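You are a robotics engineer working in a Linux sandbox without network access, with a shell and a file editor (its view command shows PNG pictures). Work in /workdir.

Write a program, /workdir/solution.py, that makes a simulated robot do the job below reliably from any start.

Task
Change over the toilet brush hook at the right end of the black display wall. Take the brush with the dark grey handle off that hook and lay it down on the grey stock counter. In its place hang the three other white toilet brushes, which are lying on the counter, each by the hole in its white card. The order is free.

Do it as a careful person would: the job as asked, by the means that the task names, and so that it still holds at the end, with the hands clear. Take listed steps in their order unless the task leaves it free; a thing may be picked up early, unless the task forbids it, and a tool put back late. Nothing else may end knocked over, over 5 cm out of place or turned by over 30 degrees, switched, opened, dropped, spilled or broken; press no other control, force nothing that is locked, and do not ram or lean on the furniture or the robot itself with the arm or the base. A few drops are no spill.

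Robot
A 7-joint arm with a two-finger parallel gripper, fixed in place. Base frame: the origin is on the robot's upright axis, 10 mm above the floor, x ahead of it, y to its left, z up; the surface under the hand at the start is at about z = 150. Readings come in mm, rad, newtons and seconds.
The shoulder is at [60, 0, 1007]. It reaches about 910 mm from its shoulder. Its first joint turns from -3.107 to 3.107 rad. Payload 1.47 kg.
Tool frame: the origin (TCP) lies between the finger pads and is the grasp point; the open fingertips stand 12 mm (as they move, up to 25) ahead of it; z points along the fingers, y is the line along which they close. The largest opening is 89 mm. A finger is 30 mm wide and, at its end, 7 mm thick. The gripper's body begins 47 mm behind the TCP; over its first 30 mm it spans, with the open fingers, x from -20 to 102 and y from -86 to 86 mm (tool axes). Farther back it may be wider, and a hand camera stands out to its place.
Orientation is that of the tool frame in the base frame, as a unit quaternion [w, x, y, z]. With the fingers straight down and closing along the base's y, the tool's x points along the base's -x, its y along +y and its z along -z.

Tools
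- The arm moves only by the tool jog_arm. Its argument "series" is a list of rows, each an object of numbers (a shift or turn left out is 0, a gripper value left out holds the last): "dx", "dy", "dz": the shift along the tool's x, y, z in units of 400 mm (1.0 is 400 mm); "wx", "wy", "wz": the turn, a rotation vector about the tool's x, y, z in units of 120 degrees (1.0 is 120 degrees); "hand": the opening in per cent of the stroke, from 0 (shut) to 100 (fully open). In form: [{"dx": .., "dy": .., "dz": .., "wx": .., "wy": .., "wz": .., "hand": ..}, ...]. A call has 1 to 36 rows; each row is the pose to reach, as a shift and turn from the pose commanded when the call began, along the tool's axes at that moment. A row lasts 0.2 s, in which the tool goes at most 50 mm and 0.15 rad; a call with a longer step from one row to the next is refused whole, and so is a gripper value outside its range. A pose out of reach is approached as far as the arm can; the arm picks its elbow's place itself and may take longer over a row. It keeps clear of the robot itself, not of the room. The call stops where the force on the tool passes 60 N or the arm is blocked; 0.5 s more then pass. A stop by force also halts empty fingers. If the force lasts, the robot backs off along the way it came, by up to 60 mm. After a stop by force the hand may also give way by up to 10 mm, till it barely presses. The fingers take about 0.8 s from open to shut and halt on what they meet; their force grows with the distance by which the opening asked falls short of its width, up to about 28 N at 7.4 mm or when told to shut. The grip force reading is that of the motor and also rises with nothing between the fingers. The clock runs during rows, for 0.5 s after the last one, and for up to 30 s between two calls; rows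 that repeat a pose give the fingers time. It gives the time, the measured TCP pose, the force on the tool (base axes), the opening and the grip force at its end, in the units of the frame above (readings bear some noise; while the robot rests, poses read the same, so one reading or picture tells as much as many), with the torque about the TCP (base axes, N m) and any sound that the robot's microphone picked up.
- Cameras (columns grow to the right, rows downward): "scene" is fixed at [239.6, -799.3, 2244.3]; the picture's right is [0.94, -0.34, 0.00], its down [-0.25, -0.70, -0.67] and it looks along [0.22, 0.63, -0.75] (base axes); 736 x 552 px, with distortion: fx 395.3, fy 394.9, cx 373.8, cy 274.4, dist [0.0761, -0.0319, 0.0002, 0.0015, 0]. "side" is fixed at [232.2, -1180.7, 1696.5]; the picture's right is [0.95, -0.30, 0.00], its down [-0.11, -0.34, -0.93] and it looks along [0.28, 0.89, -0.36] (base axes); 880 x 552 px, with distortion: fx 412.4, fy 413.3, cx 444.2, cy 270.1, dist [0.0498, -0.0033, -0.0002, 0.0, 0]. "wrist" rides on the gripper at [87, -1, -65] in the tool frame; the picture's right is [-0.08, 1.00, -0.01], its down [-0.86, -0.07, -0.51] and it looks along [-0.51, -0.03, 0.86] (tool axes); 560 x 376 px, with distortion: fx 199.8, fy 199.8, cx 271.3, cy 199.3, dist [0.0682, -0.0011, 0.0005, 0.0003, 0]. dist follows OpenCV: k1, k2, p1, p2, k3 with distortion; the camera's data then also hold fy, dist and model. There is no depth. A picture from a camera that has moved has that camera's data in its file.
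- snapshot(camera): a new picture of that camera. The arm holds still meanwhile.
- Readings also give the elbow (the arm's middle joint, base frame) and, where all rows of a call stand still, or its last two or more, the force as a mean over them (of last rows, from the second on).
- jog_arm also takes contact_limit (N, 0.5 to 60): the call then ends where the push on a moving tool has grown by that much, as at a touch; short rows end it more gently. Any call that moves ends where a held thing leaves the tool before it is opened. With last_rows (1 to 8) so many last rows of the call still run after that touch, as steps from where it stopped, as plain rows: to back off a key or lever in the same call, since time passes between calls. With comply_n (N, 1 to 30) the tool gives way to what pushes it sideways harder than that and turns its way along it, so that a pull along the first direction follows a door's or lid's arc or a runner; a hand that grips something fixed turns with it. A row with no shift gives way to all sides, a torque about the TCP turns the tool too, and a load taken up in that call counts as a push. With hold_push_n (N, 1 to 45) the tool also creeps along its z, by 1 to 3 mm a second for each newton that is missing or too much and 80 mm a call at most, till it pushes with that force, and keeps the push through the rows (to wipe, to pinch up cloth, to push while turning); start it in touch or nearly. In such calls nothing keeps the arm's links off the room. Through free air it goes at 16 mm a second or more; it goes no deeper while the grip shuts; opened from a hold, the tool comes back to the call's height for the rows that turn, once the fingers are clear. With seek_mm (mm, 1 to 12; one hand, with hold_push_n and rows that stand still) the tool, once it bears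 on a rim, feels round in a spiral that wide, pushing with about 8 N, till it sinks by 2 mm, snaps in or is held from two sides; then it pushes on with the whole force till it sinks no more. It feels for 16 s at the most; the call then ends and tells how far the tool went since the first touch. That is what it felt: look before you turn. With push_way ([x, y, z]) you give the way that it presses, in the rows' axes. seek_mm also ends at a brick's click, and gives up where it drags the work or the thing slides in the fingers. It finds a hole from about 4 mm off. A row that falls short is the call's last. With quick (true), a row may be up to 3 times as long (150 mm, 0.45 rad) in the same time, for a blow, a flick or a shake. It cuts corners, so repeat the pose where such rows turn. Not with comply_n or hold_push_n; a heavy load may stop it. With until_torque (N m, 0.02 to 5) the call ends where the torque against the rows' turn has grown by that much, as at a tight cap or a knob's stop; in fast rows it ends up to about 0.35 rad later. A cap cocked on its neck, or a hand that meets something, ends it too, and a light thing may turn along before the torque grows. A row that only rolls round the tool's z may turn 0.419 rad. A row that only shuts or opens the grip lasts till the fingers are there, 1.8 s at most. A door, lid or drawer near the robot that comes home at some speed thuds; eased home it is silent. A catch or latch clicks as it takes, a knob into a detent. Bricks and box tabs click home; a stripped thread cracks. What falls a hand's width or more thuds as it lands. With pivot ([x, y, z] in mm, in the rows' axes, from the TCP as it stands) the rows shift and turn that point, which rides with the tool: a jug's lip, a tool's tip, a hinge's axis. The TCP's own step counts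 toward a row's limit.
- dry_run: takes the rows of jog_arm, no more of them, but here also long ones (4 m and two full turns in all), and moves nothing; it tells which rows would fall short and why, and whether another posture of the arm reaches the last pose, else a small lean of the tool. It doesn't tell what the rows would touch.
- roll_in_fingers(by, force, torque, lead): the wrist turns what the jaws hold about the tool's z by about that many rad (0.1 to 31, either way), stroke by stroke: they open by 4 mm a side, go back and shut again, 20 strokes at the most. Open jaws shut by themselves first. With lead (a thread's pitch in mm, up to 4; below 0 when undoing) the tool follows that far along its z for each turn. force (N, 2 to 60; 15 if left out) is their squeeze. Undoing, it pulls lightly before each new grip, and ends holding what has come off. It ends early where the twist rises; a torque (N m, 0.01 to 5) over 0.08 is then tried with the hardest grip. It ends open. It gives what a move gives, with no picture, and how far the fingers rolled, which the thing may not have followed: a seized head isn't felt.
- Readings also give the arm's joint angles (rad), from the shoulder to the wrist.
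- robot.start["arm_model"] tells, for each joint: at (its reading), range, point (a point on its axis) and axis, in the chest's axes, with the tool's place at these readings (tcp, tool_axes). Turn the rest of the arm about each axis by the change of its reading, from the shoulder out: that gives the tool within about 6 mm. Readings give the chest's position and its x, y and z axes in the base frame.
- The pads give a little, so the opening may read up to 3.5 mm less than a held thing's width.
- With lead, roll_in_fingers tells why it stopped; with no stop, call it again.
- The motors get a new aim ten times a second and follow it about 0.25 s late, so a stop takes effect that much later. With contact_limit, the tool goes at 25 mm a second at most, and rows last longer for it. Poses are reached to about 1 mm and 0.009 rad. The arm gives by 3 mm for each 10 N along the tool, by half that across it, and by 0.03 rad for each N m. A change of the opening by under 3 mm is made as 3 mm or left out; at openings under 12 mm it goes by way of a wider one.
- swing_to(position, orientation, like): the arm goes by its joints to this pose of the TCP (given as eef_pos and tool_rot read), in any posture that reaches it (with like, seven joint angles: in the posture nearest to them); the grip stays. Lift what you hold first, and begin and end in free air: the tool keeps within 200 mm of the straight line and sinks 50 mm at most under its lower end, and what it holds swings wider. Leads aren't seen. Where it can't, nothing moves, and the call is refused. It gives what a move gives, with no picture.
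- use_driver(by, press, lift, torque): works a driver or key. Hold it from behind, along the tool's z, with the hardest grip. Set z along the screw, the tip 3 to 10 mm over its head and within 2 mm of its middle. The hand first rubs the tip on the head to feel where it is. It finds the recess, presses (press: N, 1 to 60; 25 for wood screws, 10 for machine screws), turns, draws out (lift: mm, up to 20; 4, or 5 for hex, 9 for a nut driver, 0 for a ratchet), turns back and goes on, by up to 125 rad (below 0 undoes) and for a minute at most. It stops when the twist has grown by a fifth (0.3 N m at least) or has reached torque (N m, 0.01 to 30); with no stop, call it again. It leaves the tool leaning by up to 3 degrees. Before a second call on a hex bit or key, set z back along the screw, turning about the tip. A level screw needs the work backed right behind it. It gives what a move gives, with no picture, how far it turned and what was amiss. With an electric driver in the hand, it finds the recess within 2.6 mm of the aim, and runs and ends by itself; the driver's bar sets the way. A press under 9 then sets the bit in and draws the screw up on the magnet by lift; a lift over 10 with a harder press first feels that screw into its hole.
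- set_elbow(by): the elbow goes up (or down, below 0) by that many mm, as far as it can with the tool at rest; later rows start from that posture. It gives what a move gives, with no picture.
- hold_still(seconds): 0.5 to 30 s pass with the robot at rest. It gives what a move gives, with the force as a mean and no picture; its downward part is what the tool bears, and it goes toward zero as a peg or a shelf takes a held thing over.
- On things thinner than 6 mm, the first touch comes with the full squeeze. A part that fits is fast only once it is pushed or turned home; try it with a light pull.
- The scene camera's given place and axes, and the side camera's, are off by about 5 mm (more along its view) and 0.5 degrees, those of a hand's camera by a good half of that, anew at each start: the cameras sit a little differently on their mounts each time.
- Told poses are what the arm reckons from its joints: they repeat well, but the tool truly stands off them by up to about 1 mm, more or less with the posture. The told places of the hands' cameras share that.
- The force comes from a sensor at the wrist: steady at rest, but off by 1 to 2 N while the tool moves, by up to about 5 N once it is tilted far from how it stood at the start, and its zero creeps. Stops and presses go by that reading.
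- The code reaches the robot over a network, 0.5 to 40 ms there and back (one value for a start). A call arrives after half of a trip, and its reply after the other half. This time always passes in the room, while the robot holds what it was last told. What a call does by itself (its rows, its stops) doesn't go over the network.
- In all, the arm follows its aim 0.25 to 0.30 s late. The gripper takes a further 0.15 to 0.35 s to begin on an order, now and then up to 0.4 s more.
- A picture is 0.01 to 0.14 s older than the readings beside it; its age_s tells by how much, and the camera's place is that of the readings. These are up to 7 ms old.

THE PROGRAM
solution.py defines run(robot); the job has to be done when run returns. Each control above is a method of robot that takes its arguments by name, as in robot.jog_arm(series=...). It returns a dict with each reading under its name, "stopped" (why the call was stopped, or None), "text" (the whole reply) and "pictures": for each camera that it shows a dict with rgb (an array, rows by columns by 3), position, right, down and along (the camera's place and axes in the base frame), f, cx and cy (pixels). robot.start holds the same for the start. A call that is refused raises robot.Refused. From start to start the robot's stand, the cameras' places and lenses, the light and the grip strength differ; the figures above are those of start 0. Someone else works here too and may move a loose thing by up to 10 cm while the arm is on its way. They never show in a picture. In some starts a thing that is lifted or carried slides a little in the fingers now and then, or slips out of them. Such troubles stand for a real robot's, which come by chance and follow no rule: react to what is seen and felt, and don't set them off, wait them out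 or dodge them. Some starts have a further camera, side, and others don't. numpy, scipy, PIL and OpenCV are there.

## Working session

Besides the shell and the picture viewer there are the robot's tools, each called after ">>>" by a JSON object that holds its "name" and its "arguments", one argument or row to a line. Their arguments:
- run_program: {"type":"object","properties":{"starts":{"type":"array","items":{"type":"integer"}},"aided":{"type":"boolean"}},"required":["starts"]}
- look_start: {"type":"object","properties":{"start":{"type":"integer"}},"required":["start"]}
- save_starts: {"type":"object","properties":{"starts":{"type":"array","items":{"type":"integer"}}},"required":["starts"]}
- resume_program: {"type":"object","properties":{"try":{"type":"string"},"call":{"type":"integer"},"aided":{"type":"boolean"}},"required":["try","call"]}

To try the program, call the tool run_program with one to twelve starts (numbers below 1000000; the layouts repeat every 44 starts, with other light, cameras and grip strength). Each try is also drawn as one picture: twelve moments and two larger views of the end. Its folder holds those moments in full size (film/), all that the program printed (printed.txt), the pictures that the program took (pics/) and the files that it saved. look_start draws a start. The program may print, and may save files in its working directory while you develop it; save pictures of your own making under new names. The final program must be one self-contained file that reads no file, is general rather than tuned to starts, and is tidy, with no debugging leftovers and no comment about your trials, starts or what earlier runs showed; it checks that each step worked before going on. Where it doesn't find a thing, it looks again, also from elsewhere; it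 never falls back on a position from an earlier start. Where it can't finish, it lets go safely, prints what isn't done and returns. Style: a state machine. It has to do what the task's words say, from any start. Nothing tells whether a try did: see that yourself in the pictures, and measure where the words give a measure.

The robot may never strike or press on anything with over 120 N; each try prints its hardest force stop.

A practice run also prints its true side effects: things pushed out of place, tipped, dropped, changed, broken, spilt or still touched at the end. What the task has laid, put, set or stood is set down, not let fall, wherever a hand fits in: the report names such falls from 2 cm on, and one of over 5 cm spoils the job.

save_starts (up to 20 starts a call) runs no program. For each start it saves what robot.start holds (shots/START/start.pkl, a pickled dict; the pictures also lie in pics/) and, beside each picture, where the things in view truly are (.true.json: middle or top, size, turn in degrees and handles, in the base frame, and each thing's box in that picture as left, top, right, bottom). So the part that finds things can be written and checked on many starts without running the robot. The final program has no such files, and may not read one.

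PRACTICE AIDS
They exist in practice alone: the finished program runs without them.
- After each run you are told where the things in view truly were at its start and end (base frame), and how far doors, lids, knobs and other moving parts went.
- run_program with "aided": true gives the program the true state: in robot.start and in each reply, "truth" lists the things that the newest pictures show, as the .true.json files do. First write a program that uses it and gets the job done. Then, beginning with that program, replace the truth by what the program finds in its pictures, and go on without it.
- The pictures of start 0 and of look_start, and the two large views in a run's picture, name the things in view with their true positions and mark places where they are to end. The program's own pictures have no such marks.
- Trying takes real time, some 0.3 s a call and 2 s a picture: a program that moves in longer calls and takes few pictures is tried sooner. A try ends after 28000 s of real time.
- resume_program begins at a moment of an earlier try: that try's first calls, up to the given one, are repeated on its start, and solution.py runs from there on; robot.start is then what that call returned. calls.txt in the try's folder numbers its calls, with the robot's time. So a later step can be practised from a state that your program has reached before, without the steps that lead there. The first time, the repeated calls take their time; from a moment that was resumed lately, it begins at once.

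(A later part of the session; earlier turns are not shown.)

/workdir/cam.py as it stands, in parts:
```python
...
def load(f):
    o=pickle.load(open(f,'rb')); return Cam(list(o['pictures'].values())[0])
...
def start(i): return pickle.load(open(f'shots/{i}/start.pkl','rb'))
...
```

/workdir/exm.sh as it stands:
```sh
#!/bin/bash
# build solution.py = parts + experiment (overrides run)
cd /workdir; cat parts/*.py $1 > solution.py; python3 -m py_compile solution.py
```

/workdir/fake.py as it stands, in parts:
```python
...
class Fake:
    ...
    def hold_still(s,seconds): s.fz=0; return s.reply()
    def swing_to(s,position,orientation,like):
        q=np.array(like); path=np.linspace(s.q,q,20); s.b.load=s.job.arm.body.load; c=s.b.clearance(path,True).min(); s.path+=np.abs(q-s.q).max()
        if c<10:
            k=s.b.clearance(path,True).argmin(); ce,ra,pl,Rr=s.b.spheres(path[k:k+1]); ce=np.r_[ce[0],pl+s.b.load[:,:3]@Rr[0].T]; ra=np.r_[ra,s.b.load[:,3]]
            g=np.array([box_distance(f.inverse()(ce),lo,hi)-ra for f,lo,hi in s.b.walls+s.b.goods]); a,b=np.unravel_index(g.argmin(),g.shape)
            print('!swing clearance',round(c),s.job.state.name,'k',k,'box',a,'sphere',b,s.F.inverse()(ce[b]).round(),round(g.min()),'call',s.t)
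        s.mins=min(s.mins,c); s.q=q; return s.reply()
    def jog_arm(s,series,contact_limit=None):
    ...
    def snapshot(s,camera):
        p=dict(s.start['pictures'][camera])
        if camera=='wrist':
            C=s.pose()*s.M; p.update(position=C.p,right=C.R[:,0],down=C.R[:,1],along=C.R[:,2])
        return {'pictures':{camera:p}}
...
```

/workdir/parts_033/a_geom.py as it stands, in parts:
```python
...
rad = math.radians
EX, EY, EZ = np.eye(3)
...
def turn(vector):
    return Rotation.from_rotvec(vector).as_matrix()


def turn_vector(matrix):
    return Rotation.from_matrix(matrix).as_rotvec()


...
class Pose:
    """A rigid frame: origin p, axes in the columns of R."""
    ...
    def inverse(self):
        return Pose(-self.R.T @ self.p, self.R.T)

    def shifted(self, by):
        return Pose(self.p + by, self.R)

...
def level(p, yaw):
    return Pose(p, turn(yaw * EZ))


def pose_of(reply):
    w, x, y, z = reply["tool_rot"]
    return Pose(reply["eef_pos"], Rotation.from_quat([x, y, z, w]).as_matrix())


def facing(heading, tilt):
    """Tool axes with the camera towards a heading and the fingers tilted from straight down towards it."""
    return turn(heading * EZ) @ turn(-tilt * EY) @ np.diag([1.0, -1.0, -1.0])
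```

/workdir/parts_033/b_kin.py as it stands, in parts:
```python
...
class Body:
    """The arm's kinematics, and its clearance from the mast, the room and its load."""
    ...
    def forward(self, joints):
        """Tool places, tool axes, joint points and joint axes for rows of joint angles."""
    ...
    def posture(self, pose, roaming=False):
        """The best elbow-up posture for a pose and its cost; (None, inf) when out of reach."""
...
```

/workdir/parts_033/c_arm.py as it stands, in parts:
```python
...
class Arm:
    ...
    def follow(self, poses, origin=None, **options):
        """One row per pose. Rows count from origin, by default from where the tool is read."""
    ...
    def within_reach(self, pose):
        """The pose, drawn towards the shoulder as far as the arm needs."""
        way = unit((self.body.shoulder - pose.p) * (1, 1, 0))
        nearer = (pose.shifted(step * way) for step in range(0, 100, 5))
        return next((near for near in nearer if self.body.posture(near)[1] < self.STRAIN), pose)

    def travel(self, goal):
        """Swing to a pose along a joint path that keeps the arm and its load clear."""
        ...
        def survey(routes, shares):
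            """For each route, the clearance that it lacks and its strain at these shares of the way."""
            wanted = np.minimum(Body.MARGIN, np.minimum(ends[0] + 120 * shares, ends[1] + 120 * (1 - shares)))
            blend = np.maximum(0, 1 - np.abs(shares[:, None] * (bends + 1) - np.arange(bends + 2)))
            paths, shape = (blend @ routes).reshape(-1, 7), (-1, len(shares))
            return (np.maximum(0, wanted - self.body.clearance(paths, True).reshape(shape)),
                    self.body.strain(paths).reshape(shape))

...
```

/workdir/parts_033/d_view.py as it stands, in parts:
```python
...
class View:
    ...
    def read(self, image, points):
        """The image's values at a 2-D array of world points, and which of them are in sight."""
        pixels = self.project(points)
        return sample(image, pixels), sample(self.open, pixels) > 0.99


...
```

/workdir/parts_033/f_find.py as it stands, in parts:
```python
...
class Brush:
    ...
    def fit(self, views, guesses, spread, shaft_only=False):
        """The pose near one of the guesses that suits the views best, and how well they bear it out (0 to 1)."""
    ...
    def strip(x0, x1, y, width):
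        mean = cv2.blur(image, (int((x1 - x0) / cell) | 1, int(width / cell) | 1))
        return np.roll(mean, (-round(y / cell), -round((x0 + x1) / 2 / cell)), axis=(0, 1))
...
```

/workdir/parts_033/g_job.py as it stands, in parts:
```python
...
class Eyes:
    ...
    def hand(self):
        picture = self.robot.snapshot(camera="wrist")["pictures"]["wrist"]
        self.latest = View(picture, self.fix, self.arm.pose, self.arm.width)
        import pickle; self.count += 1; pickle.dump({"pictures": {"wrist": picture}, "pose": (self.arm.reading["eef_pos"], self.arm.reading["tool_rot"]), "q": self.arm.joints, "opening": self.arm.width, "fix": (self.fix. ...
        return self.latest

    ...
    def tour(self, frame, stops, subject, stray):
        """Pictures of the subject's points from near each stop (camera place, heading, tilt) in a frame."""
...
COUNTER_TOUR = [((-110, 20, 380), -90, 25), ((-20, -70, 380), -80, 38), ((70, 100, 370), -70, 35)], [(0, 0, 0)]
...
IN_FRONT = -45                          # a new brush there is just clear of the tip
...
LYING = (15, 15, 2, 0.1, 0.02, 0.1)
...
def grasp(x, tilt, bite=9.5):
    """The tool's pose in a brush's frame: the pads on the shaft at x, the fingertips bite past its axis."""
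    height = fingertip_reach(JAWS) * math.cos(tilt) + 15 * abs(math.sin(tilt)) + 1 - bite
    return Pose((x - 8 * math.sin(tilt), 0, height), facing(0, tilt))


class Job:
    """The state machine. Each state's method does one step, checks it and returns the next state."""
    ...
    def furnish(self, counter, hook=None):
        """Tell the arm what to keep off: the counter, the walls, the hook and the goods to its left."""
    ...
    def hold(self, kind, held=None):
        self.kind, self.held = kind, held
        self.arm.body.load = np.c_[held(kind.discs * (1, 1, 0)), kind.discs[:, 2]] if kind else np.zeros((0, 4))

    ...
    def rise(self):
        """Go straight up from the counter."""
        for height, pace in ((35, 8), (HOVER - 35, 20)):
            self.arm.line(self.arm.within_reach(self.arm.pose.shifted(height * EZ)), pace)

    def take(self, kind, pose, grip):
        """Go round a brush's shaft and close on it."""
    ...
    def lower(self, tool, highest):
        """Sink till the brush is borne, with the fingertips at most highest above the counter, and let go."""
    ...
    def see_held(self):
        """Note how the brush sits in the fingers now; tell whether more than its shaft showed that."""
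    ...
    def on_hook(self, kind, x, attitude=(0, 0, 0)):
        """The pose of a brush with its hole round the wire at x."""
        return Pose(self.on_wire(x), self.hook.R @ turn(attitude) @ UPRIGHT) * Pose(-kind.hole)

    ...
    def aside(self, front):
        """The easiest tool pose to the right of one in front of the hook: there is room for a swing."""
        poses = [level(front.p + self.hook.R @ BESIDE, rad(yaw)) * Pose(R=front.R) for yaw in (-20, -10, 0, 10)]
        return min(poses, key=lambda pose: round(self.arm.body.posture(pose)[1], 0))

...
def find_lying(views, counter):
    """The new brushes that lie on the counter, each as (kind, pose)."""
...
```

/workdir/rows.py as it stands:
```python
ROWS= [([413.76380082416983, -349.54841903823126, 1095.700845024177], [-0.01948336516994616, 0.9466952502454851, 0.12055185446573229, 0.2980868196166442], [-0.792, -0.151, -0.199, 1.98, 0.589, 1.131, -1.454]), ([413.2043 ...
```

```bash
cd /workdir && cat ex13.py; cat > ex15.py <<'E'
def run(robot):
    import pickle
    np.set_printoptions(precision=2, suppress=True, linewidth=200)
    rows=[np.array(l.split(),float) for l in open(f'/workdir/runs/{RUN}/strides.txt') if l.strip()] if False else ROWS
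    r=robot.start
    for i,(p,q,like) in enumerate(ROWS):
        r=robot.swing_to(position=p,orientation=q,like=like)
        print(i,r['time'],r['grip_width'],r['gripper_force'],r['force'],r['ft_torque'],r['stopped'],r.get('sound'))
        robot.snapshot(camera='wrist')
        if r['stopped']: print(r['text']); break
E
cat > t28.py <<'E'
import pickle,sys,numpy as np
sys.path.insert(0,'/workdir')
exec(''.join(open(f'/workdir/parts/{n}.py').read() for n in ('a_geom','b_kin')))
s,c0,c1=map(int,sys.argv[1:4])
calls=[l.split() for l in open(f'runs/033_start{s}/calls.txt')]
sw=[c for c in calls if c[3]=='swing_to']
rows=[np.array(l.split(),float) for l in open(f'runs/033_start{s}/strides.txt') if l.strip()]
b=Body(pickle.load(open(f'shots/{s%44}/start.pkl','rb')))
out=[]
for c,r in zip(sw,rows):
    if c0<=int(c[0])<=c1:
        last=r
        p,R,_,_=b.forward(r[7:14]); x,y,z,w=Rotation.from_matrix(R[0]).as_quat().tolist()
        out.append((p[0].tolist(),[w,x,y,z],r[7:14].tolist()))
print('ROWS=',out)
E
python3 t28.py 214 297 303 > rows.py; cat rows.py ex15.py > exx.py; ./exm.sh exx.py
```

```text
def run(robot):
    s=robot.start; print(s["joint angles"],s["eef_pos"],s["tool_rot"])
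    cv2.imwrite("now.png",np.hstack([cv2.resize(np.uint8(robot.snapshot(camera=c)["pictures"][c]["rgb"])[...,::-1],(500,376)) for c in ("wrist","scene")]))
```

>>> {"name": "resume_program", "arguments": {
  "try": "033_start214",
  "call": 296
}}

```text
start 214: the program ran to its end; ended at 425 s after 14 calls; force stops 0; side effects: brush on the floor; picture: runs/034_start214/film.png
truly, at the start (base frame, mm): rim brush middle [398.0, 259.0, 1449.0], turned -85.0 degrees; orange-handled curved toilet brush middle [457.0, -446.0, 916.0], turned 95.0 degrees; brush hook top [505.0, 285.0, 1653.0], turned -85.0 degrees; orange-handled curved toilet brush middle [508.0, -270.0, 915.0], turned 95.0 degrees; brown-handled curved toilet brush middle [389.0, -360.0, 914.0], turned -85.0 degrees
truly, at the end (base frame, mm): rim brush middle [483.0, -696.0, 918.0], turned -83.0 degrees; stock counter worktop top [529.0, -847.0, 903.0], turned -85.0 degrees; orange-handled curved toilet brush middle [-71.0, -496.0, 824.0], turned 9.0 degrees; brush hook top [505.0, 285.0, 1653.0], turned -85.0 degrees; orange-handled curved toilet brush middle [447.0, 283.0, 1434.0], turned 95.0 degrees; brown-handled curved toilet brush middle [500.0, 287.0, 1433.0], turned 95.0 degrees
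truly, parts that move: light switch rocker turns from -7 (shut) to 7 (open) degrees: 7 at the start, 7 to 7 on the way, 7 at the end; top stock counter drawer slides from 0 (shut) to 475 (open) mm: 0 at the start, 0 to 0 on the way, 0 at the end; brush ticket holder turns from 0 (shut) to 80 (open) degrees: 11.3 at the start, 11.3 to 11.3 on the way, 11.3 at the end; squeegee ticket holder turns from 0 (shut) to 120 (open) degrees: 0 at the start, 0 to 0 on the way, 0 at the end; second squeegee ticket holder turns from 0 (shut) to 120 (open) degrees: 0 at the start, 0 to 0 on the way, 0 at the end; mop ticket holder turns from 0 (shut) to 120 (open) degrees: 0 at the start, 0 to 0 on the way, 0 at the end; second stock counter drawer slides from 0 (shut) to 475 (open) mm: 0 at the start, 0 to 0 on the way, 0 at the end
0 418.3 19.2 27.8 [0.4, -0.7, -2.8] [0.11, 0.01, 0.04] None None
1 419.4 19.2 27.3 [0.4, -0.9, -2.5] [0.15, 0.02, 0.04] None None
2 420.4 19.2 27.6 [0.2, -0.6, -2.6] [0.13, -0.02, 0.02] None None
3 421.5 19.2 27.9 [0.0, -1.3, -2.3] [0.18, -0.01, 0.02] None None
4 422.5 19.2 28.1 [-0.1, -0.8, -2.3] [0.17, -0.03, 0.03] None None
5 423.6 19.2 27.7 [-0.5, -1.0, -2.1] [0.2, -0.04, 0.07] None None
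6 424.8 0.0 20.5 [-0.2, -0.4, 0.5] [0.12, 0.0, 0.02] the held thing left the tool; the commanded pose is now the measured one None
time: 424.8
eef_pos: [281.2, -372.4, 1476.6]
tool_rot: [0.444, 0.854, -0.182, 0.199]
force: [-0.2, -0.4, 0.5]
ft_torque: [0.12, 0.0, 0.02]
grip_width: 0.0
gripper_force: 20.5
joint angles: [0.009, -0.415, -0.415, 1.319, -0.915, 1.431, -0.265]
elbow: [-14.0, -22.1, 1295.1]
chest position: [-0.2, 0.2, 1006.9]
chest axes: [[1.0, 0.0, -0.0001], [0.0, 1.0, 0.0], [0.0001, 0.0, 1.0]]
heard: thud
stopped: the held thing left the tool; the commanded pose is now the measured one
```

```bash
cd /workdir && ls runs/034_start214/pics runs/034_start214/film | head -40; python3 - <<'E'
import cv2,glob,numpy as np
fs=sorted(glob.glob('/workdir/runs/034_start214/pics/*wrist.png'))[-7:]
print(fs)
ims=[cv2.imread(f) for f in fs]
ims=[ims[i] for i in (0,3,5,6)]
cv2.imwrite('/workdir/v/m.png',np.vstack([np.hstack(ims[:2]),np.hstack(ims[2:])]))
E
```

```text
runs/034_start214/film:
00_0s.png
01_23s.png
02_46s.png
03_64s.png
04_86s.png
05_114s.png
06_148s.png
07_187s.png
08_236s.png
09_281s.png
10_347s.png
11_425s.png

runs/034_start214/pics:
338_wrist.json
338_wrist.png
340_wrist.json
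340_wrist.png
342_wrist.json
342_wrist.png
344_wrist.json
344_wrist.png
346_wrist.json
346_wrist.png
348_wrist.json
348_wrist.png
350_wrist.json
350_wrist.png
352_wrist.json
352_wrist.png
['/workdir/runs/034_start214/pics/340_wrist.png', '/workdir/runs/034_start214/pics/342_wrist.png', '/workdir/runs/034_start214/pics/344_wrist.png', '/workdir/runs/034_start214/pics/346_wrist.png', '/workdir/runs/034_start214/pics/348_wrist.png', '/workdir/runs/034_start214/pics/350_wrist.png', '/workdir/runs/034_start214/pics/352_wrist.png']
```

View /workdir/v/m.png

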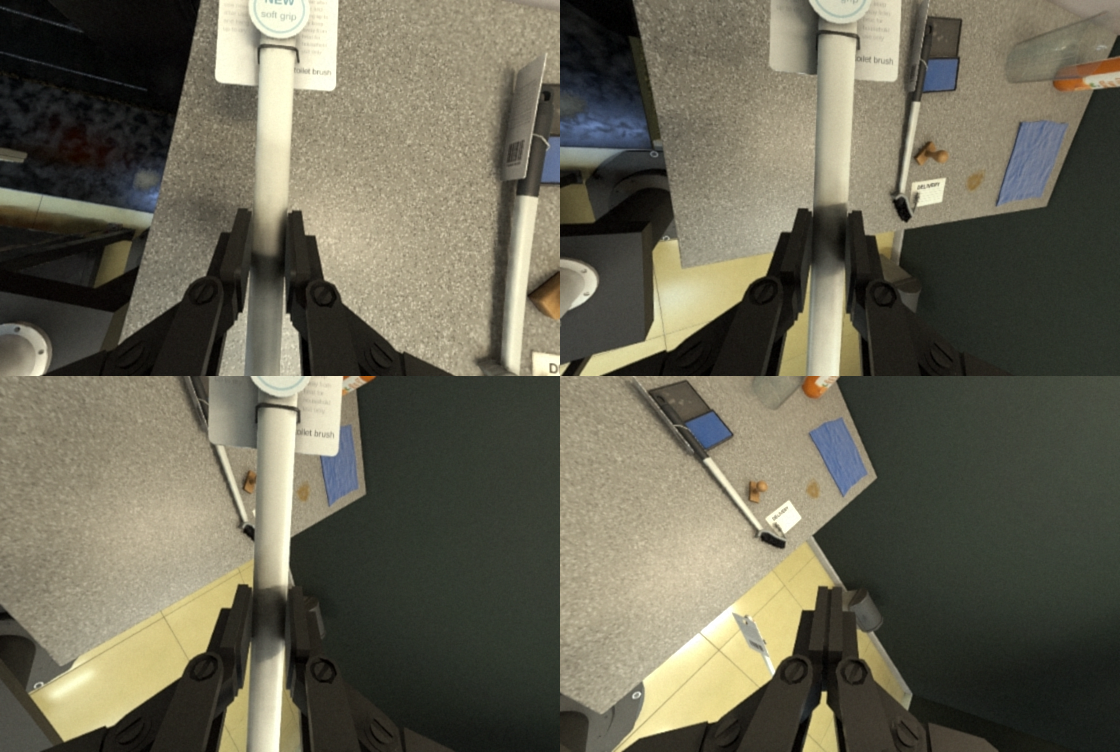

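```bash
cd /workdir && cat > ex15.py <<'E'
def mid(r,o):
    P=pose_of(r); c=[(np.linalg.norm(np.array(t['middle'])-P.p),t) for t in o.get('truth',[]) if 'curved' in t['name']]
    if not c: return None
    t=min(c,key=lambda c:c[0])[1]; return P.inverse()(t['middle'])@facing(0,rad(45)).T, t.get('size')
def run(robot):
    np.set_printoptions(precision=1, suppress=True, linewidth=200)
    r=robot.hold_still(seconds=.5); o=robot.snapshot(camera='wrist'); print([t for t in o['truth'] if 'curved' in t['name']][0]); print(mid(r,o))
    for i,(p,q,like) in enumerate(ROWS):
        if MODE=='swing': r=robot.swing_to(position=p,orientation=q,like=like)
        else:
            d=pose_of(r).inverse()*pose_of({'eef_pos':p,'tool_rot':q}); v=np.r_[d.p/400,turn_vector(d.R)/rad(120)]
            r=robot.jog_arm(series=[dict(zip(("dx","dy","dz","wx","wy","wz"),(v*(1-math.cos(math.pi*k/6))/2).tolist())) for k in range(1,7)])
        print(i,r['time'],r['grip_width'],r['stopped'],mid(r,robot.snapshot(camera='wrist')))
        if r['stopped']: break
E
(echo "MODE='jog'"; cat rows.py ex15.py) > exx.py; ./exm.sh exx.py
```

```text
(no output)
```

>>> {"name": "resume_program", "arguments": {
  "try": "033_start214",
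  "call": 296,
  "aided": true
}}

```text
start 214: the program crashed; ended at 418 s after 2 calls; force stops 0; side effects: brush is still touched; picture: runs/035_start214/film.png
truly, at the start (base frame, mm): rim brush middle [398.0, 259.0, 1449.0], turned -85.0 degrees; orange-handled curved toilet brush middle [457.0, -446.0, 916.0], turned 95.0 degrees; brush hook top [505.0, 285.0, 1653.0], turned -85.0 degrees; orange-handled curved toilet brush middle [508.0, -270.0, 915.0], turned 95.0 degrees; brown-handled curved toilet brush middle [389.0, -360.0, 914.0], turned -85.0 degrees
truly, at the end (base frame, mm): rim brush middle [483.0, -696.0, 918.0], turned -83.0 degrees; orange-handled curved toilet brush middle [444.0, -367.0, 1036.0], turned -80.0 degrees; brush hook top [505.0, 285.0, 1653.0], turned -85.0 degrees; orange-handled curved toilet brush middle [447.0, 283.0, 1434.0], turned 95.0 degrees; brown-handled curved toilet brush middle [500.0, 287.0, 1433.0], turned 95.0 degrees; top stock counter drawer middle [432.0, -466.0, 772.0], slid to 0.0 (shut 0.0, open 475.0); light switch rocker middle [791.0, -442.0, 1236.0], turned to 7.0 degrees (shut -7.0, open 7.0); second stock counter drawer middle [432.0, -466.0, 629.0], slid to 0.0 (shut 0.0, open 475.0); ink pad middle [649.0, -719.0, 911.0], turned -76.0 degrees
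truly, parts that move: top stock counter drawer slides from 0 (shut) to 475 (open) mm: 0 at the start, 0 to 0 on the way, 0 at the end; light switch rocker turns from -7 (shut) to 7 (open) degrees: 7 at the start, 7 to 7 on the way, 7 at the end; second stock counter drawer slides from 0 (shut) to 475 (open) mm: 0 at the start, 0 to 0 on the way, 0 at the end
{'name': 'orange-handled curved toilet brush', 'centre': [444.0, -367.0, 1036.0], 'size': [90.0, 28.0, 467.0], 'yaw': -80.0, 'tilt': 90, 'foot_top_z': [1020.0, 1053.0]}
Traceback (most recent call last):
  File "solution.py", line 1419, in run
    r=robot.hold_still(seconds=.5); o=robot.snapshot(camera='wrist'); print([t for t in o['truth'] if 'curved' in t['name']][0]); print(mid(r,o))
                                                                                                                                        ~~~^^^^^
  File "solution.py", line 1414, in mid
    P=pose_of(r); c=[(np.linalg.norm(np.array(t['middle'])-P.p),t) for t in o.get('truth',[]) if 'curved' in t['name']]
                                              ~^^^^^^^^^^
KeyError: 'middle'
```

```bash
cd /workdir && sed -i "s/t\['middle'\]/t['centre']/g; s/t.get('size')/(t.get('tilt'), round(math.degrees(math.acos((P.R@facing(0,rad(45)).T)[2,0]))))/" ex15.py; (echo "MODE='jog'"; cat rows.py ex15.py) > exx.py; ./exm.sh exx.py
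```

```text
(no output)
```

>>> {"name": "resume_program", "arguments": {
  "try": "033_start214",
  "call": 296,
  "aided": true
}}

```text
start 214: the program ran to its end; ended at 432 s after 16 calls; force stops 0; side effects: brush is still touched; picture: runs/036_start214/film.png
truly, at the start (base frame, mm): rim brush middle [398.0, 259.0, 1449.0], turned -85.0 degrees; orange-handled curved toilet brush middle [457.0, -446.0, 916.0], turned 95.0 degrees; brush hook top [505.0, 285.0, 1653.0], turned -85.0 degrees; orange-handled curved toilet brush middle [508.0, -270.0, 915.0], turned 95.0 degrees; brown-handled curved toilet brush middle [389.0, -360.0, 914.0], turned -85.0 degrees
truly, at the end (base frame, mm): rim brush middle [483.0, -696.0, 918.0], turned -83.0 degrees; stock counter worktop top [529.0, -847.0, 903.0], turned -85.0 degrees; orange-handled curved toilet brush middle [299.0, -413.0, 1467.0], turned -132.0 degrees; brush hook top [505.0, 285.0, 1653.0], turned -85.0 degrees; orange-handled curved toilet brush middle [447.0, 283.0, 1434.0], turned 95.0 degrees; brown-handled curved toilet brush middle [500.0, 287.0, 1433.0], turned 95.0 degrees
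truly, parts that move: top stock counter drawer slides from 0 (shut) to 475 (open) mm: 0 at the start, 0 to 0 on the way, 0 at the end; light switch rocker turns from -7 (shut) to 7 (open) degrees: 7 at the start, 7 to 7 on the way, 7 at the end; second stock counter drawer slides from 0 (shut) to 475 (open) mm: 0 at the start, 0 to 0 on the way, 0 at the end
{'name': 'orange-handled curved toilet brush', 'centre': [444.0, -367.0, 1036.0], 'size': [90.0, 28.0, 467.0], 'yaw': -80.0, 'tilt': 90, 'foot_top_z': [1020.0, 1053.0]}
(array([ 39.8,  -5.3, -19. ]), (90, 90))
0 420.1 19.2 None (array([ 40.3,  -5.1, -18.3]), (97, 100))
1 421.9 19.2 None (array([ 40. ,  -5.9, -17.9]), (106, 109))
2 424.5 19.2 None (array([ 39.9,  -5.8, -16.9]), (112, 116))
3 426.2 19.2 None (array([ 41.9,  -5.2, -17.4]), (110, 117))
4 428.2 19.2 None (array([ 42.1,  -4.7, -17.3]), (106, 113))
5 429.9 19.2 None (array([ 42.5,  -5.1, -17.3]), (97, 104))
6 431.9 19.2 None (array([ 41.5,  -5.2, -17.4]), (85, 91))
```

```bash
cd /workdir && for r in runs/02[4-9]* runs/03[0-2]*; do echo "## $r"; head -8 $r/printed.txt | cut -c1-220; done; sed -n 1,200p runs/036_start214/calls.txt | tail -18
```

```text
## runs/024_start0
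## runs/025_start149
## runs/026_start149
## runs/027_start0
## runs/028_start136
True [130.  84.  10.] 40 (-30, 0.2) (-45, 0.6) (-55, 1.1) (-65, 0.7) (20, 7.0) (30, -0.1) (40, -2.2) (50, -0.8)
True [-135.   27.   10.] 40 (-30, -2.5) (-45, -2.7) (-55, -3.5) (-65, -2.4) (20, -1.6) (30, -1.5) (40, -4.0) (50, -6.6)
## runs/028_start163
Traceback (most recent call last):
  File "solution.py", line 1415, in run
    j.take(kind,pose,grip); low=a.pose; t0=np.mean([(a.feel(),a.reading["ft_torque"])[1] for _ in range(1)],axis=0)
    ~~~~~~^^^^^^^^^^^^^^^^
## runs/029_start136
[0.003, -0.016, -0.67, 1.461, -1.009, 2.183, 1.765] [178.0, -361.0, 1277.9] [-0.492, -0.134, 0.858, -0.051]
## runs/030_start136
[0.667, -0.583, -0.593, 2.007, -1.693, 2.19, 1.433] [271.7, -327.9, 1318.9] [-0.575, -0.461, 0.618, -0.273]
## runs/031_start136
[1.768, -0.935, -0.391, 2.44, -2.293, 2.227, 1.164] [377.8, 35.7, 1397.4] [0.343, 0.563, -0.184, 0.729]
## runs/032_start136
0.6 45 [-12: 0/0 1/-1 0/-5] [0: -0/-0 3/-3 6/-6] [12: 1/1 3/-3 5/-2]
0.6 35 [-12: -1/2? 5/2? 3/2?] [0: 1/0 9/-11 8/-16] [12: 0/-0 11/-4 11/-6]
0.3 45 [-12: 3/3 5/-1 12/-15] [0: 0/1 13/-8 14/-5] [12: 0/1 9/-2 17/-16]
0.3 35 [-12: 1/-0? 8/-1? 3/0?] [0: 1/1 7/-10 10/-16] [12: 0/0 9/-6 11/-8]
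## runs/032_start21
0.6 45 [-12: -1/1 -0/-1 -1/1] [0: -0/1 -0/-1 -0/1] [12: 0/1 1/-1 0/0]
0.6 35 [-12: -0/-0 0/-2 -0/0] [0: -0/1 -0/-0 -0/1] [12: 0/1 1/-1 0/1]
0.3 45 [-12: -0/0 0/-2 -0/0] [0: -0/0 0/-2 0/0] [12: -0/1 0/-1 -0/1]
0.3 35 [-12: -0/0 0/-1 -0/0] [0: 0/0 1/-1 0/0] [12: -0/0 -0/-1 -1/1]
183 260.3 s swing_to
184 260.3 s snapshot
185 262.4 s swing_to
186 262.4 s snapshot
187 267.0 s swing_to
188 268.4 s swing_to
189 269.8 s swing_to
190 271.1 s swing_to
191 271.1 s snapshot
192 272.7 s jog_arm
193 272.7 s snapshot
194 273.5 s jog_arm
195 276.4 s jog_arm
196 278.0 s jog_arm
197 279.6 s jog_arm
198 281.1 s jog_arm
199 281.1 s snapshot
200 284.2 s swing_to
```

```bash
cd /workdir
cat > ex16.py <<'E'
def run(robot):
    np.set_printoptions(precision=1, suppress=True, linewidth=200)
    import builtins; log = open("log.txt", "w"); globals()["print"] = lambda *a: builtins.print(*a, file=log, flush=True)
    for o in robot.start.get("truth") or []:
        if o["name"] == "brush hook": F = level(o["top"], rad(o["yaw"] + 90))
    j=Job(robot); a=j.arm; j.survey(); j.hook=F*Pose((-133,0,-3.7)); j.furnish(j.counter,j.hook)
    brushes=find_lying(j.eyes.tour(j.counter,*COUNTER_TOUR,0),j.counter)
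    kind,pose=min([b for b in brushes if a.body.posture(b[1]*grasp(-120,rad(52)))[1]<6],key=lambda b:j.counter.inverse()(b[1].p)[0]); home=pose
    def truth():
        o=robot.snapshot(camera='wrist'); return min((t for t in o['truth'] if 'curved' in t['name']),key=lambda t:np.linalg.norm(t['centre']-a.pose.p))
    for t0,t1,n in ((0,50,24),(0,50,10),(15,50,16)):
        grip=grasp(kind.balance-8,rad(t0))
        a.travel(a.within_reach((pose*grip).shifted(100*EZ)))
        pose=kind.fit([j.eyes.hand()],[home],LYING)[0]
        j.take(kind,pose,grip)
        c0=pose.inverse()(truth()['centre'])
        e=np.array([15,0,15.]); low=np.array([-15,0,24.7]); ps=[]
        for t in np.radians(np.linspace(t0,t1,n+1)[1:]):
            R=facing(0,t); ps.append(pose*Pose((grip(e)[0]-(R@e)[0],0,-8.5-(R@low)[2]),R))
        fs=[]
        a.follow(ps[:n//2]); fs.append(a.reading['force']); a.follow(ps[n//2:]); fs.append(a.reading['force']); tq=a.reading['ft_torque']
        def state():
            t=truth(); al=rad(90-t['tilt']); yaw=rad(t['yaw']); ax=turn(pose.yaw*EZ)@turn(-al*EY)
            B=Pose(t['centre'],ax)*Pose(-c0); G=B.inverse()*a.pose
            return G,f"tilt {math.degrees(math.asin(G.R[0,2])):.0f} low {G(low)} edge {G(e)}"
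        j.rise(); G,s=state(); j.hold(kind,G.inverse()); ok=j.see_held(); G2=j.held.inverse()
        builtins.print(kind.face,t0,t1,n,fs,tq,a.width,s,'| seen',ok,round(math.degrees(math.asin(G2.R[0,2]))),G2(low),'roll',round(math.degrees(math.asin(G2.R[2,1]))))
        j.lower(home*j.held.inverse(),25); pose=home
E
./exm.sh ex16.py
```

```text
(no output)
```

>>> {"name": "run_program", "arguments": {
  "starts": [214,21],
  "aided": true
}}

```text
start 214: the program ran to its end; ended at 140 s after 94 calls; force stops 0; side effects: none; picture: runs/037_start214/film.png
truly, at the start (base frame, mm): rim brush middle [398.0, 259.0, 1449.0], turned -85.0 degrees; orange-handled curved toilet brush middle [457.0, -446.0, 916.0], turned 95.0 degrees; brush hook top [505.0, 285.0, 1653.0], turned -85.0 degrees; orange-handled curved toilet brush middle [508.0, -270.0, 915.0], turned 95.0 degrees; brown-handled curved toilet brush middle [389.0, -360.0, 914.0], turned -85.0 degrees
truly, at the end (base frame, mm): rim brush middle [398.0, 259.0, 1449.0], turned -85.0 degrees; orange-handled curved toilet brush middle [457.0, -446.0, 916.0], turned 95.0 degrees; brush hook top [505.0, 285.0, 1653.0], turned -85.0 degrees; orange-handled curved toilet brush middle [508.0, -270.0, 915.0], turned 95.0 degrees; brown-handled curved toilet brush middle [392.0, -359.0, 914.0], turned -85.0 degrees; top stock counter drawer middle [432.0, -466.0, 772.0], slid to 0.0 (shut 0.0, open 475.0); light switch rocker middle [791.0, -442.0, 1236.0], turned to 7.0 degrees (shut -7.0, open 7.0); ink pad middle [648.0, -712.0, 911.0], turned -75.0 degrees; second stock counter drawer middle [432.0, -466.0, 629.0], slid to 0.0 (shut 0.0, open 475.0)
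truly, parts that move: light switch rocker turns from -7 (shut) to 7 (open) degrees: 7 at the start, 7 to 7 on the way, 7 at the end; top stock counter drawer slides from 0 (shut) to 475 (open) mm: 0 at the start, 0 to 0 on the way, 0 at the end; second stock counter drawer slides from 0 (shut) to 475 (open) mm: 0 at the start, 0 to 0 on the way, 0 at the end
1 0 50 24 [[0.4, 0.6, -1.9], [0.3, 0.8, -1.1]] [-0.07, -0.2, 0.1] 18.9 tilt 42 low [-115.4   -1.1  -24.6] edge [-99.5  -0.5   2.6] | seen True 40 [-117.    -0.6  -21.5] roll 2
1 0 50 10 [[0.2, 0.6, -1.7], [0.0, 0.8, -1.4]] [-0.06, -0.16, 0.1] 18.9 tilt 44 low [-116.    -0.5  -25.6] edge [-100.9    0.     2.1] | seen True 43 [-116.3   -1.4  -23.9] roll 4
1 15 50 16 [[0.1, 0.6, -1.1], [0.3, 0.9, -1.2]] [-0.06, -0.18, 0.12] 19.2 tilt 14 low [-126.6   -0.1   -9.5] edge [-99.9   0.6   7.3] | seen False 15 [-126.5   -0.6   -5.8] roll 1

start 21: the program ran to its end; ended at 141 s after 97 calls; force stops 0; side effects: none; picture: runs/037_start21/film.png
truly, at the start (base frame, mm): rim brush middle [418.0, 219.0, 1463.0], turned -93.0 degrees; orange-handled curved toilet brush middle [376.0, -487.0, 930.0], turned 87.0 degrees; brush hook top [527.0, 230.0, 1667.0], turned -93.0 degrees; orange-handled curved toilet brush middle [451.0, -320.0, 929.0], turned 87.0 degrees; brown-handled curved toilet brush middle [321.0, -392.0, 928.0], turned -93.0 degrees
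truly, at the end (base frame, mm): rim brush middle [418.0, 219.0, 1463.0], turned -93.0 degrees; orange-handled curved toilet brush middle [376.0, -487.0, 930.0], turned 87.0 degrees; brush hook top [527.0, 230.0, 1667.0], turned -93.0 degrees; orange-handled curved toilet brush middle [451.0, -320.0, 929.0], turned 87.0 degrees; brown-handled curved toilet brush middle [318.0, -397.0, 928.0], turned -94.0 degrees; top stock counter drawer middle [348.0, -503.0, 786.0], slid to 0.0 (shut 0.0, open 475.0); light switch rocker middle [707.0, -530.0, 1250.0], turned to 7.0 degrees (shut -7.0, open 7.0); rubber stamp middle [295.0, -784.0, 956.0], turned -70.0 degrees; second stock counter drawer middle [348.0, -503.0, 643.0], slid to 0.0 (shut 0.0, open 475.0); ink pad middle [478.0, -811.0, 925.0], turned -118.0 degrees
truly, parts that move: light switch rocker turns from -7 (shut) to 7 (open) degrees: 7 at the start, 7 to 7 on the way, 7 at the end; top stock counter drawer slides from 0 (shut) to 475 (open) mm: 0 at the start, 0 to 0 on the way, 0 at the end; second stock counter drawer slides from 0 (shut) to 475 (open) mm: 0 at the start, 0 to 0 on the way, 0 at the end
1 0 50 24 [[0.0, 0.0, 0.1], [-0.2, -0.2, -0.3]] [-0.04, -0.09, -0.02] 18.7 tilt 44 low [-118.5    0.3  -27.5] edge [-103.7    0.6    0.4] | seen True 43 [-117.1   -1.2  -25.5] roll 4
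1 0 50 10 [[-0.3, -0.2, 0.2], [-0.2, -0.1, 0.2]] [-0.06, -0.14, -0.01] 18.7 tilt 44 low [-119.2   -0.5  -25.9] edge [-104.2    0.4    1.9] | seen True 43 [-118.3   -1.7  -24.5] roll 5
1 15 50 16 [[-0.1, 0.0, -0.6], [0.0, -0.1, -0.9]] [-0.03, 0.04, 0.0] 19.3 tilt 46 low [-117.5   -0.6  -23.2] edge [-103.5   -0.6    5. ] | seen True 45 [-117.5    0.6  -21.6] roll -1
```

```bash
cd /workdir && grep -v 'handle\|pic' runs/037_start214/log.txt | tail -14 | cut -c1-200; tail -32 runs/037_start214/calls.txt | tr '\n' ';'; python3 - <<'E'
import cv2,glob,numpy as np
fs=sorted(glob.glob('/workdir/runs/037_start214/pics/*wrist.png'))
print(fs[-9:])
ims=[cv2.imread(f) for f in (fs[-5],fs[-3],fs[-1])]
fl=sorted(glob.glob('/workdir/runs/037_start214/film/*'));print(fl)
ims.append(cv2.resize(cv2.imread(fl[-2])[250:,250:700],(560,376)))
cv2.imwrite('/workdir/v/m.png',np.vstack([np.hstack(ims[:2]),np.hstack(ims[2:])]))
E
```

```text
counter [ 456.  -377.4  903.8] [0.  0.  5.1]
  lying False [ 389.6 -457.6  917.2] [   1.2    0.4 -174.9] [0.99, 0.99, 0.98] 0.31
  lying True [ 320.9 -361.   914.4] [  -1.     0.7 -174.9] [0.99, 0.99, 0.98] 0.31
  lying True [ 576.8 -269.7  914. ] [-1.5  0.6  4.9] [0.96, 0.99, 0.97] 0.22
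  tried [0.98, 0.98, 0.96]
  grip 18.9 [0.1, 0.0, 0.6] 27.7
  held [0.88, 0.95] hole [200.9   1.6 175.5] d [ 1.1 -0.8 -2.9] [ 0.8 -1.5  0.2] 18.9
  laid at 0.9 True [0.2, 0.8, -1.0]
  grip 18.9 [0.0, 0.0, 0.4] 28.5
  held [0.79, 0.95] hole [194.    1.4 184.1] d [ 0.2 -0.3 -1.6] [ 2.7 -0.3  0.1] 18.9
  laid at 1.0 True [0.2, 0.9, -1.2]
  grip 19.2 [0.4, 0.0, 0.6] 27.7
  held [0.8] hole [249.8   0.2  86. ] d [ 0.   0.8 -3.9] [-0.   0.6  0.7] 19.2
  laid at 3.6 True [0.1, 0.1, -1.8]
63 90.3 s jog_arm;64 90.3 s snapshot;65 92.6 s jog_arm;66 95.0 s jog_arm;67 96.5 s jog_arm;68 98.1 s jog_arm;69 98.2 s snapshot;70 98.2 s snapshot;71 99.7 s jog_arm;72 105.8 s jog_arm;73 107.9 s jog_arm;74 109.5 s jog_arm;75 111.1 s jog_arm;76 112.1 s swing_to;77 113.2 s swing_to;78 114.2 s swing_to;79 114.2 s snapshot;80 115.4 s jog_arm;81 118.3 s jog_arm;82 119.7 s jog_arm;83 119.7 s snapshot;84 121.8 s jog_arm;85 124.0 s jog_arm;86 125.5 s jog_arm;87 127.2 s jog_arm;88 127.3 s snapshot;89 127.3 s snapshot;90 129.5 s jog_arm;91 135.3 s jog_arm;92 136.6 s jog_arm;93 138.2 s jog_arm;94 139.8 s jog_arm;['/workdir/runs/037_start214/pics/061_wrist.png', '/workdir/runs/037_start214/pics/073_wrist.png', '/workdir/runs/037_start214/pics/078_wrist.png', '/workdir/runs/037_start214/pics/084_wrist.png', '/workdir/runs/037_start214/pics/085_wrist.png', '/workdir/runs/037_start214/pics/096_wrist.png', '/workdir/runs/037_start214/pics/101_wrist.png', '/workdir/runs/037_start214/pics/107_wrist.png', '/workdir/runs/037_start214/pics/108_wrist.png']
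['/workdir/runs/037_start214/film/00_0s.png', '/workdir/runs/037_start214/film/01_6s.png', '/workdir/runs/037_start214/film/02_18s.png', '/workdir/runs/037_start214/film/03_29s.png', '/workdir/runs/037_start214/film/04_40s.png', '/workdir/runs/037_start214/film/05_52s.png', '/workdir/runs/037_start214/film/06_65s.png', '/workdir/runs/037_start214/film/07_82s.png', '/workdir/runs/037_start214/film/08_95s.png', '/workdir/runs/037_start214/film/09_112s.png', '/workdir/runs/037_start214/film/10_126s.png', '/workdir/runs/037_start214/film/11_140s.png']
```

View /workdir/v/m.png

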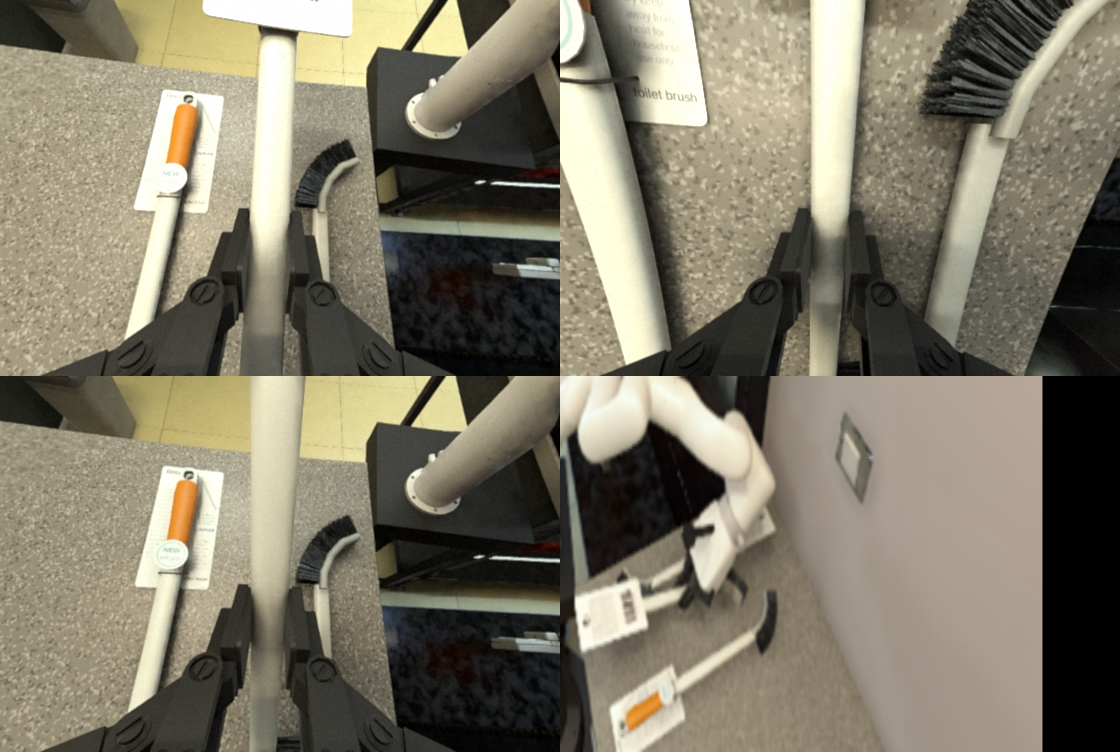

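```bash
cd /workdir && cat > ex17.py <<'E'
def run(robot):
    np.set_printoptions(precision=0, suppress=True, linewidth=200)
    import builtins; log = open("log.txt", "w"); globals()["print"] = lambda *a: builtins.print(*a, file=log, flush=True)
    for o in robot.start.get("truth") or []:
        if o["name"] == "brush hook": F = level(o["top"], rad(o["yaw"] + 90))
    j=Job(robot); a=j.arm; j.survey(); j.hook=F*Pose((-133,0,-3.7)); j.furnish(j.counter,j.hook)
    brushes=find_lying(j.eyes.tour(j.counter,*COUNTER_TOUR,0),j.counter)
    kind,pose=min([b for b in brushes if a.body.posture(b[1]*grasp(-120,rad(52)))[1]<6],key=lambda b:j.counter.inverse()(b[1].p)[0]); home=pose
    def truth():
        o=robot.snapshot(camera='wrist'); return min((t for t in o['truth'] if 'curved' in t['name']),key=lambda t:np.linalg.norm(t['centre']-a.pose.p))
    e=np.array([15,0,15.]); low=np.array([-15,0,24.7])
    for t0,x in itertools.product((0,20),(-112,-104,-96)):
        t1=55; R=facing(0,rad(t0)); ps=[]
        for t in np.radians(np.linspace(t0,t1,13)):
            R=facing(0,t); ps.append(Pose((x-(R@e)[0],0,-9.5-(R@low)[2]),R))
        grip=ps[0]
        a.travel(a.within_reach((pose*grip).shifted(100*EZ)))
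        pose=kind.fit([j.eyes.hand()],[home],LYING)[0]
        j.take(kind,pose,grip)
        c0=pose.inverse()(truth()['centre'])
        a.follow([pose*p.shifted(EZ) for p in ps[1:]])
        def state():
            t=truth(); al=rad(90-t['tilt']); ax=turn(pose.yaw*EZ)@turn(-al*EY)
            G=(Pose(t['centre'],ax)*Pose(-c0)).inverse()*a.pose; j.hold(kind,G.inverse())
            return f"[{math.degrees(math.asin(G.R[0,2])):.0f}deg depth {-G(low)[2]:.0f} x {G(e)[0]:.0f}]"
        j.rise(); out=[state()]; top=a.pose
        for _ in range(2):
            a.travel(j.aside(j.on_hook(kind,IN_FRONT,(0,.17,0))*ps[-3]))
            a.travel(top); out.append(state())
            if j.held.inverse()(low)[2]>-12: break
        builtins.print(t0,x,*out)
        j.lower(home*j.held.inverse(),25); pose=home
E
./exm.sh ex17.py; cat dev.py | head -30
```

```text
import glob,pickle,time,sys,os
for f in sorted(glob.glob('/workdir/parts/*.py')): exec(compile(open(f).read(),f,'exec'))
from cam import truth,start,grid
np.set_printoptions(precision=2,suppress=True,linewidth=200)
def lv(f,fix=None,opening=89):
    o=pickle.load(open(f,'rb')); n,p=list(o['pictures'].items())[0]
    T=pose_of({'eef_pos':o['pose'][0],'tool_rot':o['pose'][1]})
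    if 'fix' in o and fix is None: fix=Pose(*o['fix'])
    v=View(p,fix,T,o.get('opening',opening)) if n=='wrist' else View(p)
    v.truth=o.get('truth'); return v
def orth(v,P,xr,yr,res,st=10,g=1):
    xs=np.arange(xr[0],xr[1],res); ys=np.arange(yr[1],yr[0],-res)
    uv=v.project(P(xs[None,:,None]*EX+ys[:,None,None]*EY)).astype(np.float32)
    return grid(cv2.remap(v.rgb,uv[...,0],uv[...,1],cv2.INTER_CUBIC)[:,:,::-1].clip(0,255).copy(),xr,yr,res,st,g)
```

>>> {"name": "run_program", "arguments": {
  "starts": [214,136],
  "aided": true
}}

```text
start 214: the program ran to its end; ended at 500 s after 353 calls; force stops 0; side effects: none; picture: runs/038_start214/film.png
truly, at the start (base frame, mm): rim brush middle [398.0, 259.0, 1449.0], turned -85.0 degrees; orange-handled curved toilet brush middle [457.0, -446.0, 916.0], turned 95.0 degrees; brush hook top [505.0, 285.0, 1653.0], turned -85.0 degrees; orange-handled curved toilet brush middle [508.0, -270.0, 915.0], turned 95.0 degrees; brown-handled curved toilet brush middle [389.0, -360.0, 914.0], turned -85.0 degrees
truly, at the end (base frame, mm): rim brush middle [398.0, 259.0, 1449.0], turned -85.0 degrees; orange-handled curved toilet brush middle [457.0, -446.0, 916.0], turned 95.0 degrees; brush hook top [505.0, 285.0, 1653.0], turned -85.0 degrees; orange-handled curved toilet brush middle [508.0, -270.0, 915.0], turned 95.0 degrees; brown-handled curved toilet brush middle [390.0, -361.0, 914.0], turned -84.0 degrees; top stock counter drawer middle [432.0, -466.0, 772.0], slid to 0.0 (shut 0.0, open 475.0); light switch rocker middle [791.0, -442.0, 1236.0], turned to 7.0 degrees (shut -7.0, open 7.0); ink pad middle [648.0, -712.0, 911.0], turned -75.0 degrees; second stock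 counter drawer middle [432.0, -466.0, 629.0], slid to 0.0 (shut 0.0, open 475.0)
truly, parts that move: light switch rocker turns from -7 (shut) to 7 (open) degrees: 7 at the start, 7 to 7 on the way, 7 at the end; top stock counter drawer slides from 0 (shut) to 475 (open) mm: 0 at the start, 0 to 0 on the way, 0 at the end; second stock counter drawer slides from 0 (shut) to 475 (open) mm: 0 at the start, 0 to 0 on the way, 0 at the end; brush ticket holder turns from 0 (shut) to 80 (open) degrees: 11.3 at the start, 11.3 to 11.3 on the way, 11.3 at the end
0 -112 [49deg depth 27 x -113] [47deg depth 26 x -105] [44deg depth 25 x -98]
0 -104 [48deg depth 27 x -105] [38deg depth 24 x -97] [15deg depth 13 x -77]
0 -96 [48deg depth 26 x -96] [29deg depth 20 x -87] [15deg depth 13 x -70]
20 -112 [50deg depth 21 x -116] [34deg depth 16 x -98] [15deg depth 7 x -87]
20 -104 [40deg depth 18 x -102] [16deg depth 6 x -83]
20 -96 [51deg depth 20 x -101] [26deg depth 13 x -92] [13deg depth 7 x -91]

start 136: the program ran to its end; ended at 552 s after 374 calls; force stops 0; side effects: none; picture: runs/038_start136/film.png
truly, at the start (base frame, mm): rim brush middle [389.0, 248.0, 1461.0], turned -84.0 degrees; stock counter worktop top [527.0, -856.0, 915.0], turned -84.0 degrees; orange-handled curved toilet brush middle [453.0, -455.0, 928.0], turned 96.0 degrees; brush hook top [496.0, 276.0, 1664.0], turned -84.0 degrees; orange-handled curved toilet brush middle [503.0, -279.0, 927.0], turned 95.0 degrees; brown-handled curved toilet brush middle [384.0, -370.0, 926.0], turned -84.0 degrees
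truly, at the end (base frame, mm): rim brush middle [389.0, 248.0, 1461.0], turned -84.0 degrees; stock counter worktop top [527.0, -856.0, 915.0], turned -84.0 degrees; orange-handled curved toilet brush middle [453.0, -455.0, 928.0], turned 96.0 degrees; brush hook top [496.0, 276.0, 1664.0], turned -84.0 degrees; orange-handled curved toilet brush middle [503.0, -279.0, 927.0], turned 95.0 degrees; brown-handled curved toilet brush middle [385.0, -368.0, 926.0], turned -85.0 degrees; top stock counter drawer middle [428.0, -476.0, 784.0], slid to 0.0 (shut 0.0, open 475.0); rubber stamp middle [484.0, -713.0, 954.0], turned -40.0 degrees; light switch rocker middle [787.0, -449.0, 1248.0], turned to 7.0 degrees (shut -7.0, open 7.0); second stock counter drawer middle [428.0, -476.0, 641.0], slid to 0.0 (shut 0.0, open 475.0)
truly, parts that move: top stock counter drawer slides from 0 (shut) to 475 (open) mm: 0 at the start, 0 to 0 on the way, 0 at the end; light switch rocker turns from -7 (shut) to 7 (open) degrees: 7 at the start, 7 to 7 on the way, 7 at the end; second stock counter drawer slides from 0 (shut) to 475 (open) mm: 0 at the start, 0 to 0 on the way, 0 at the end; brush ticket holder turns from 0 (shut) to 80 (open) degrees: 0 at the start, 0 to 0 on the way, 0 at the end
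0 -112 [48deg depth 27 x -113] [39deg depth 22 x -104] [37deg depth 36 x -96]
0 -104 [47deg depth 27 x -105] [45deg depth 25 x -100] [46deg depth 25 x -99]
0 -96 [47deg depth 27 x -97] [47deg depth 27 x -96] [43deg depth 25 x -92]
20 -112 [51deg depth 19 x -117] [46deg depth 25 x -106] [42deg depth 23 x -98]
20 -104 [51deg depth 18 x -110] [37deg depth 17 x -94] [30deg depth 19 x -85]
20 -96 [51deg depth 20 x -102] [37deg depth 25 x -87] [30deg depth 46 x -76]
```

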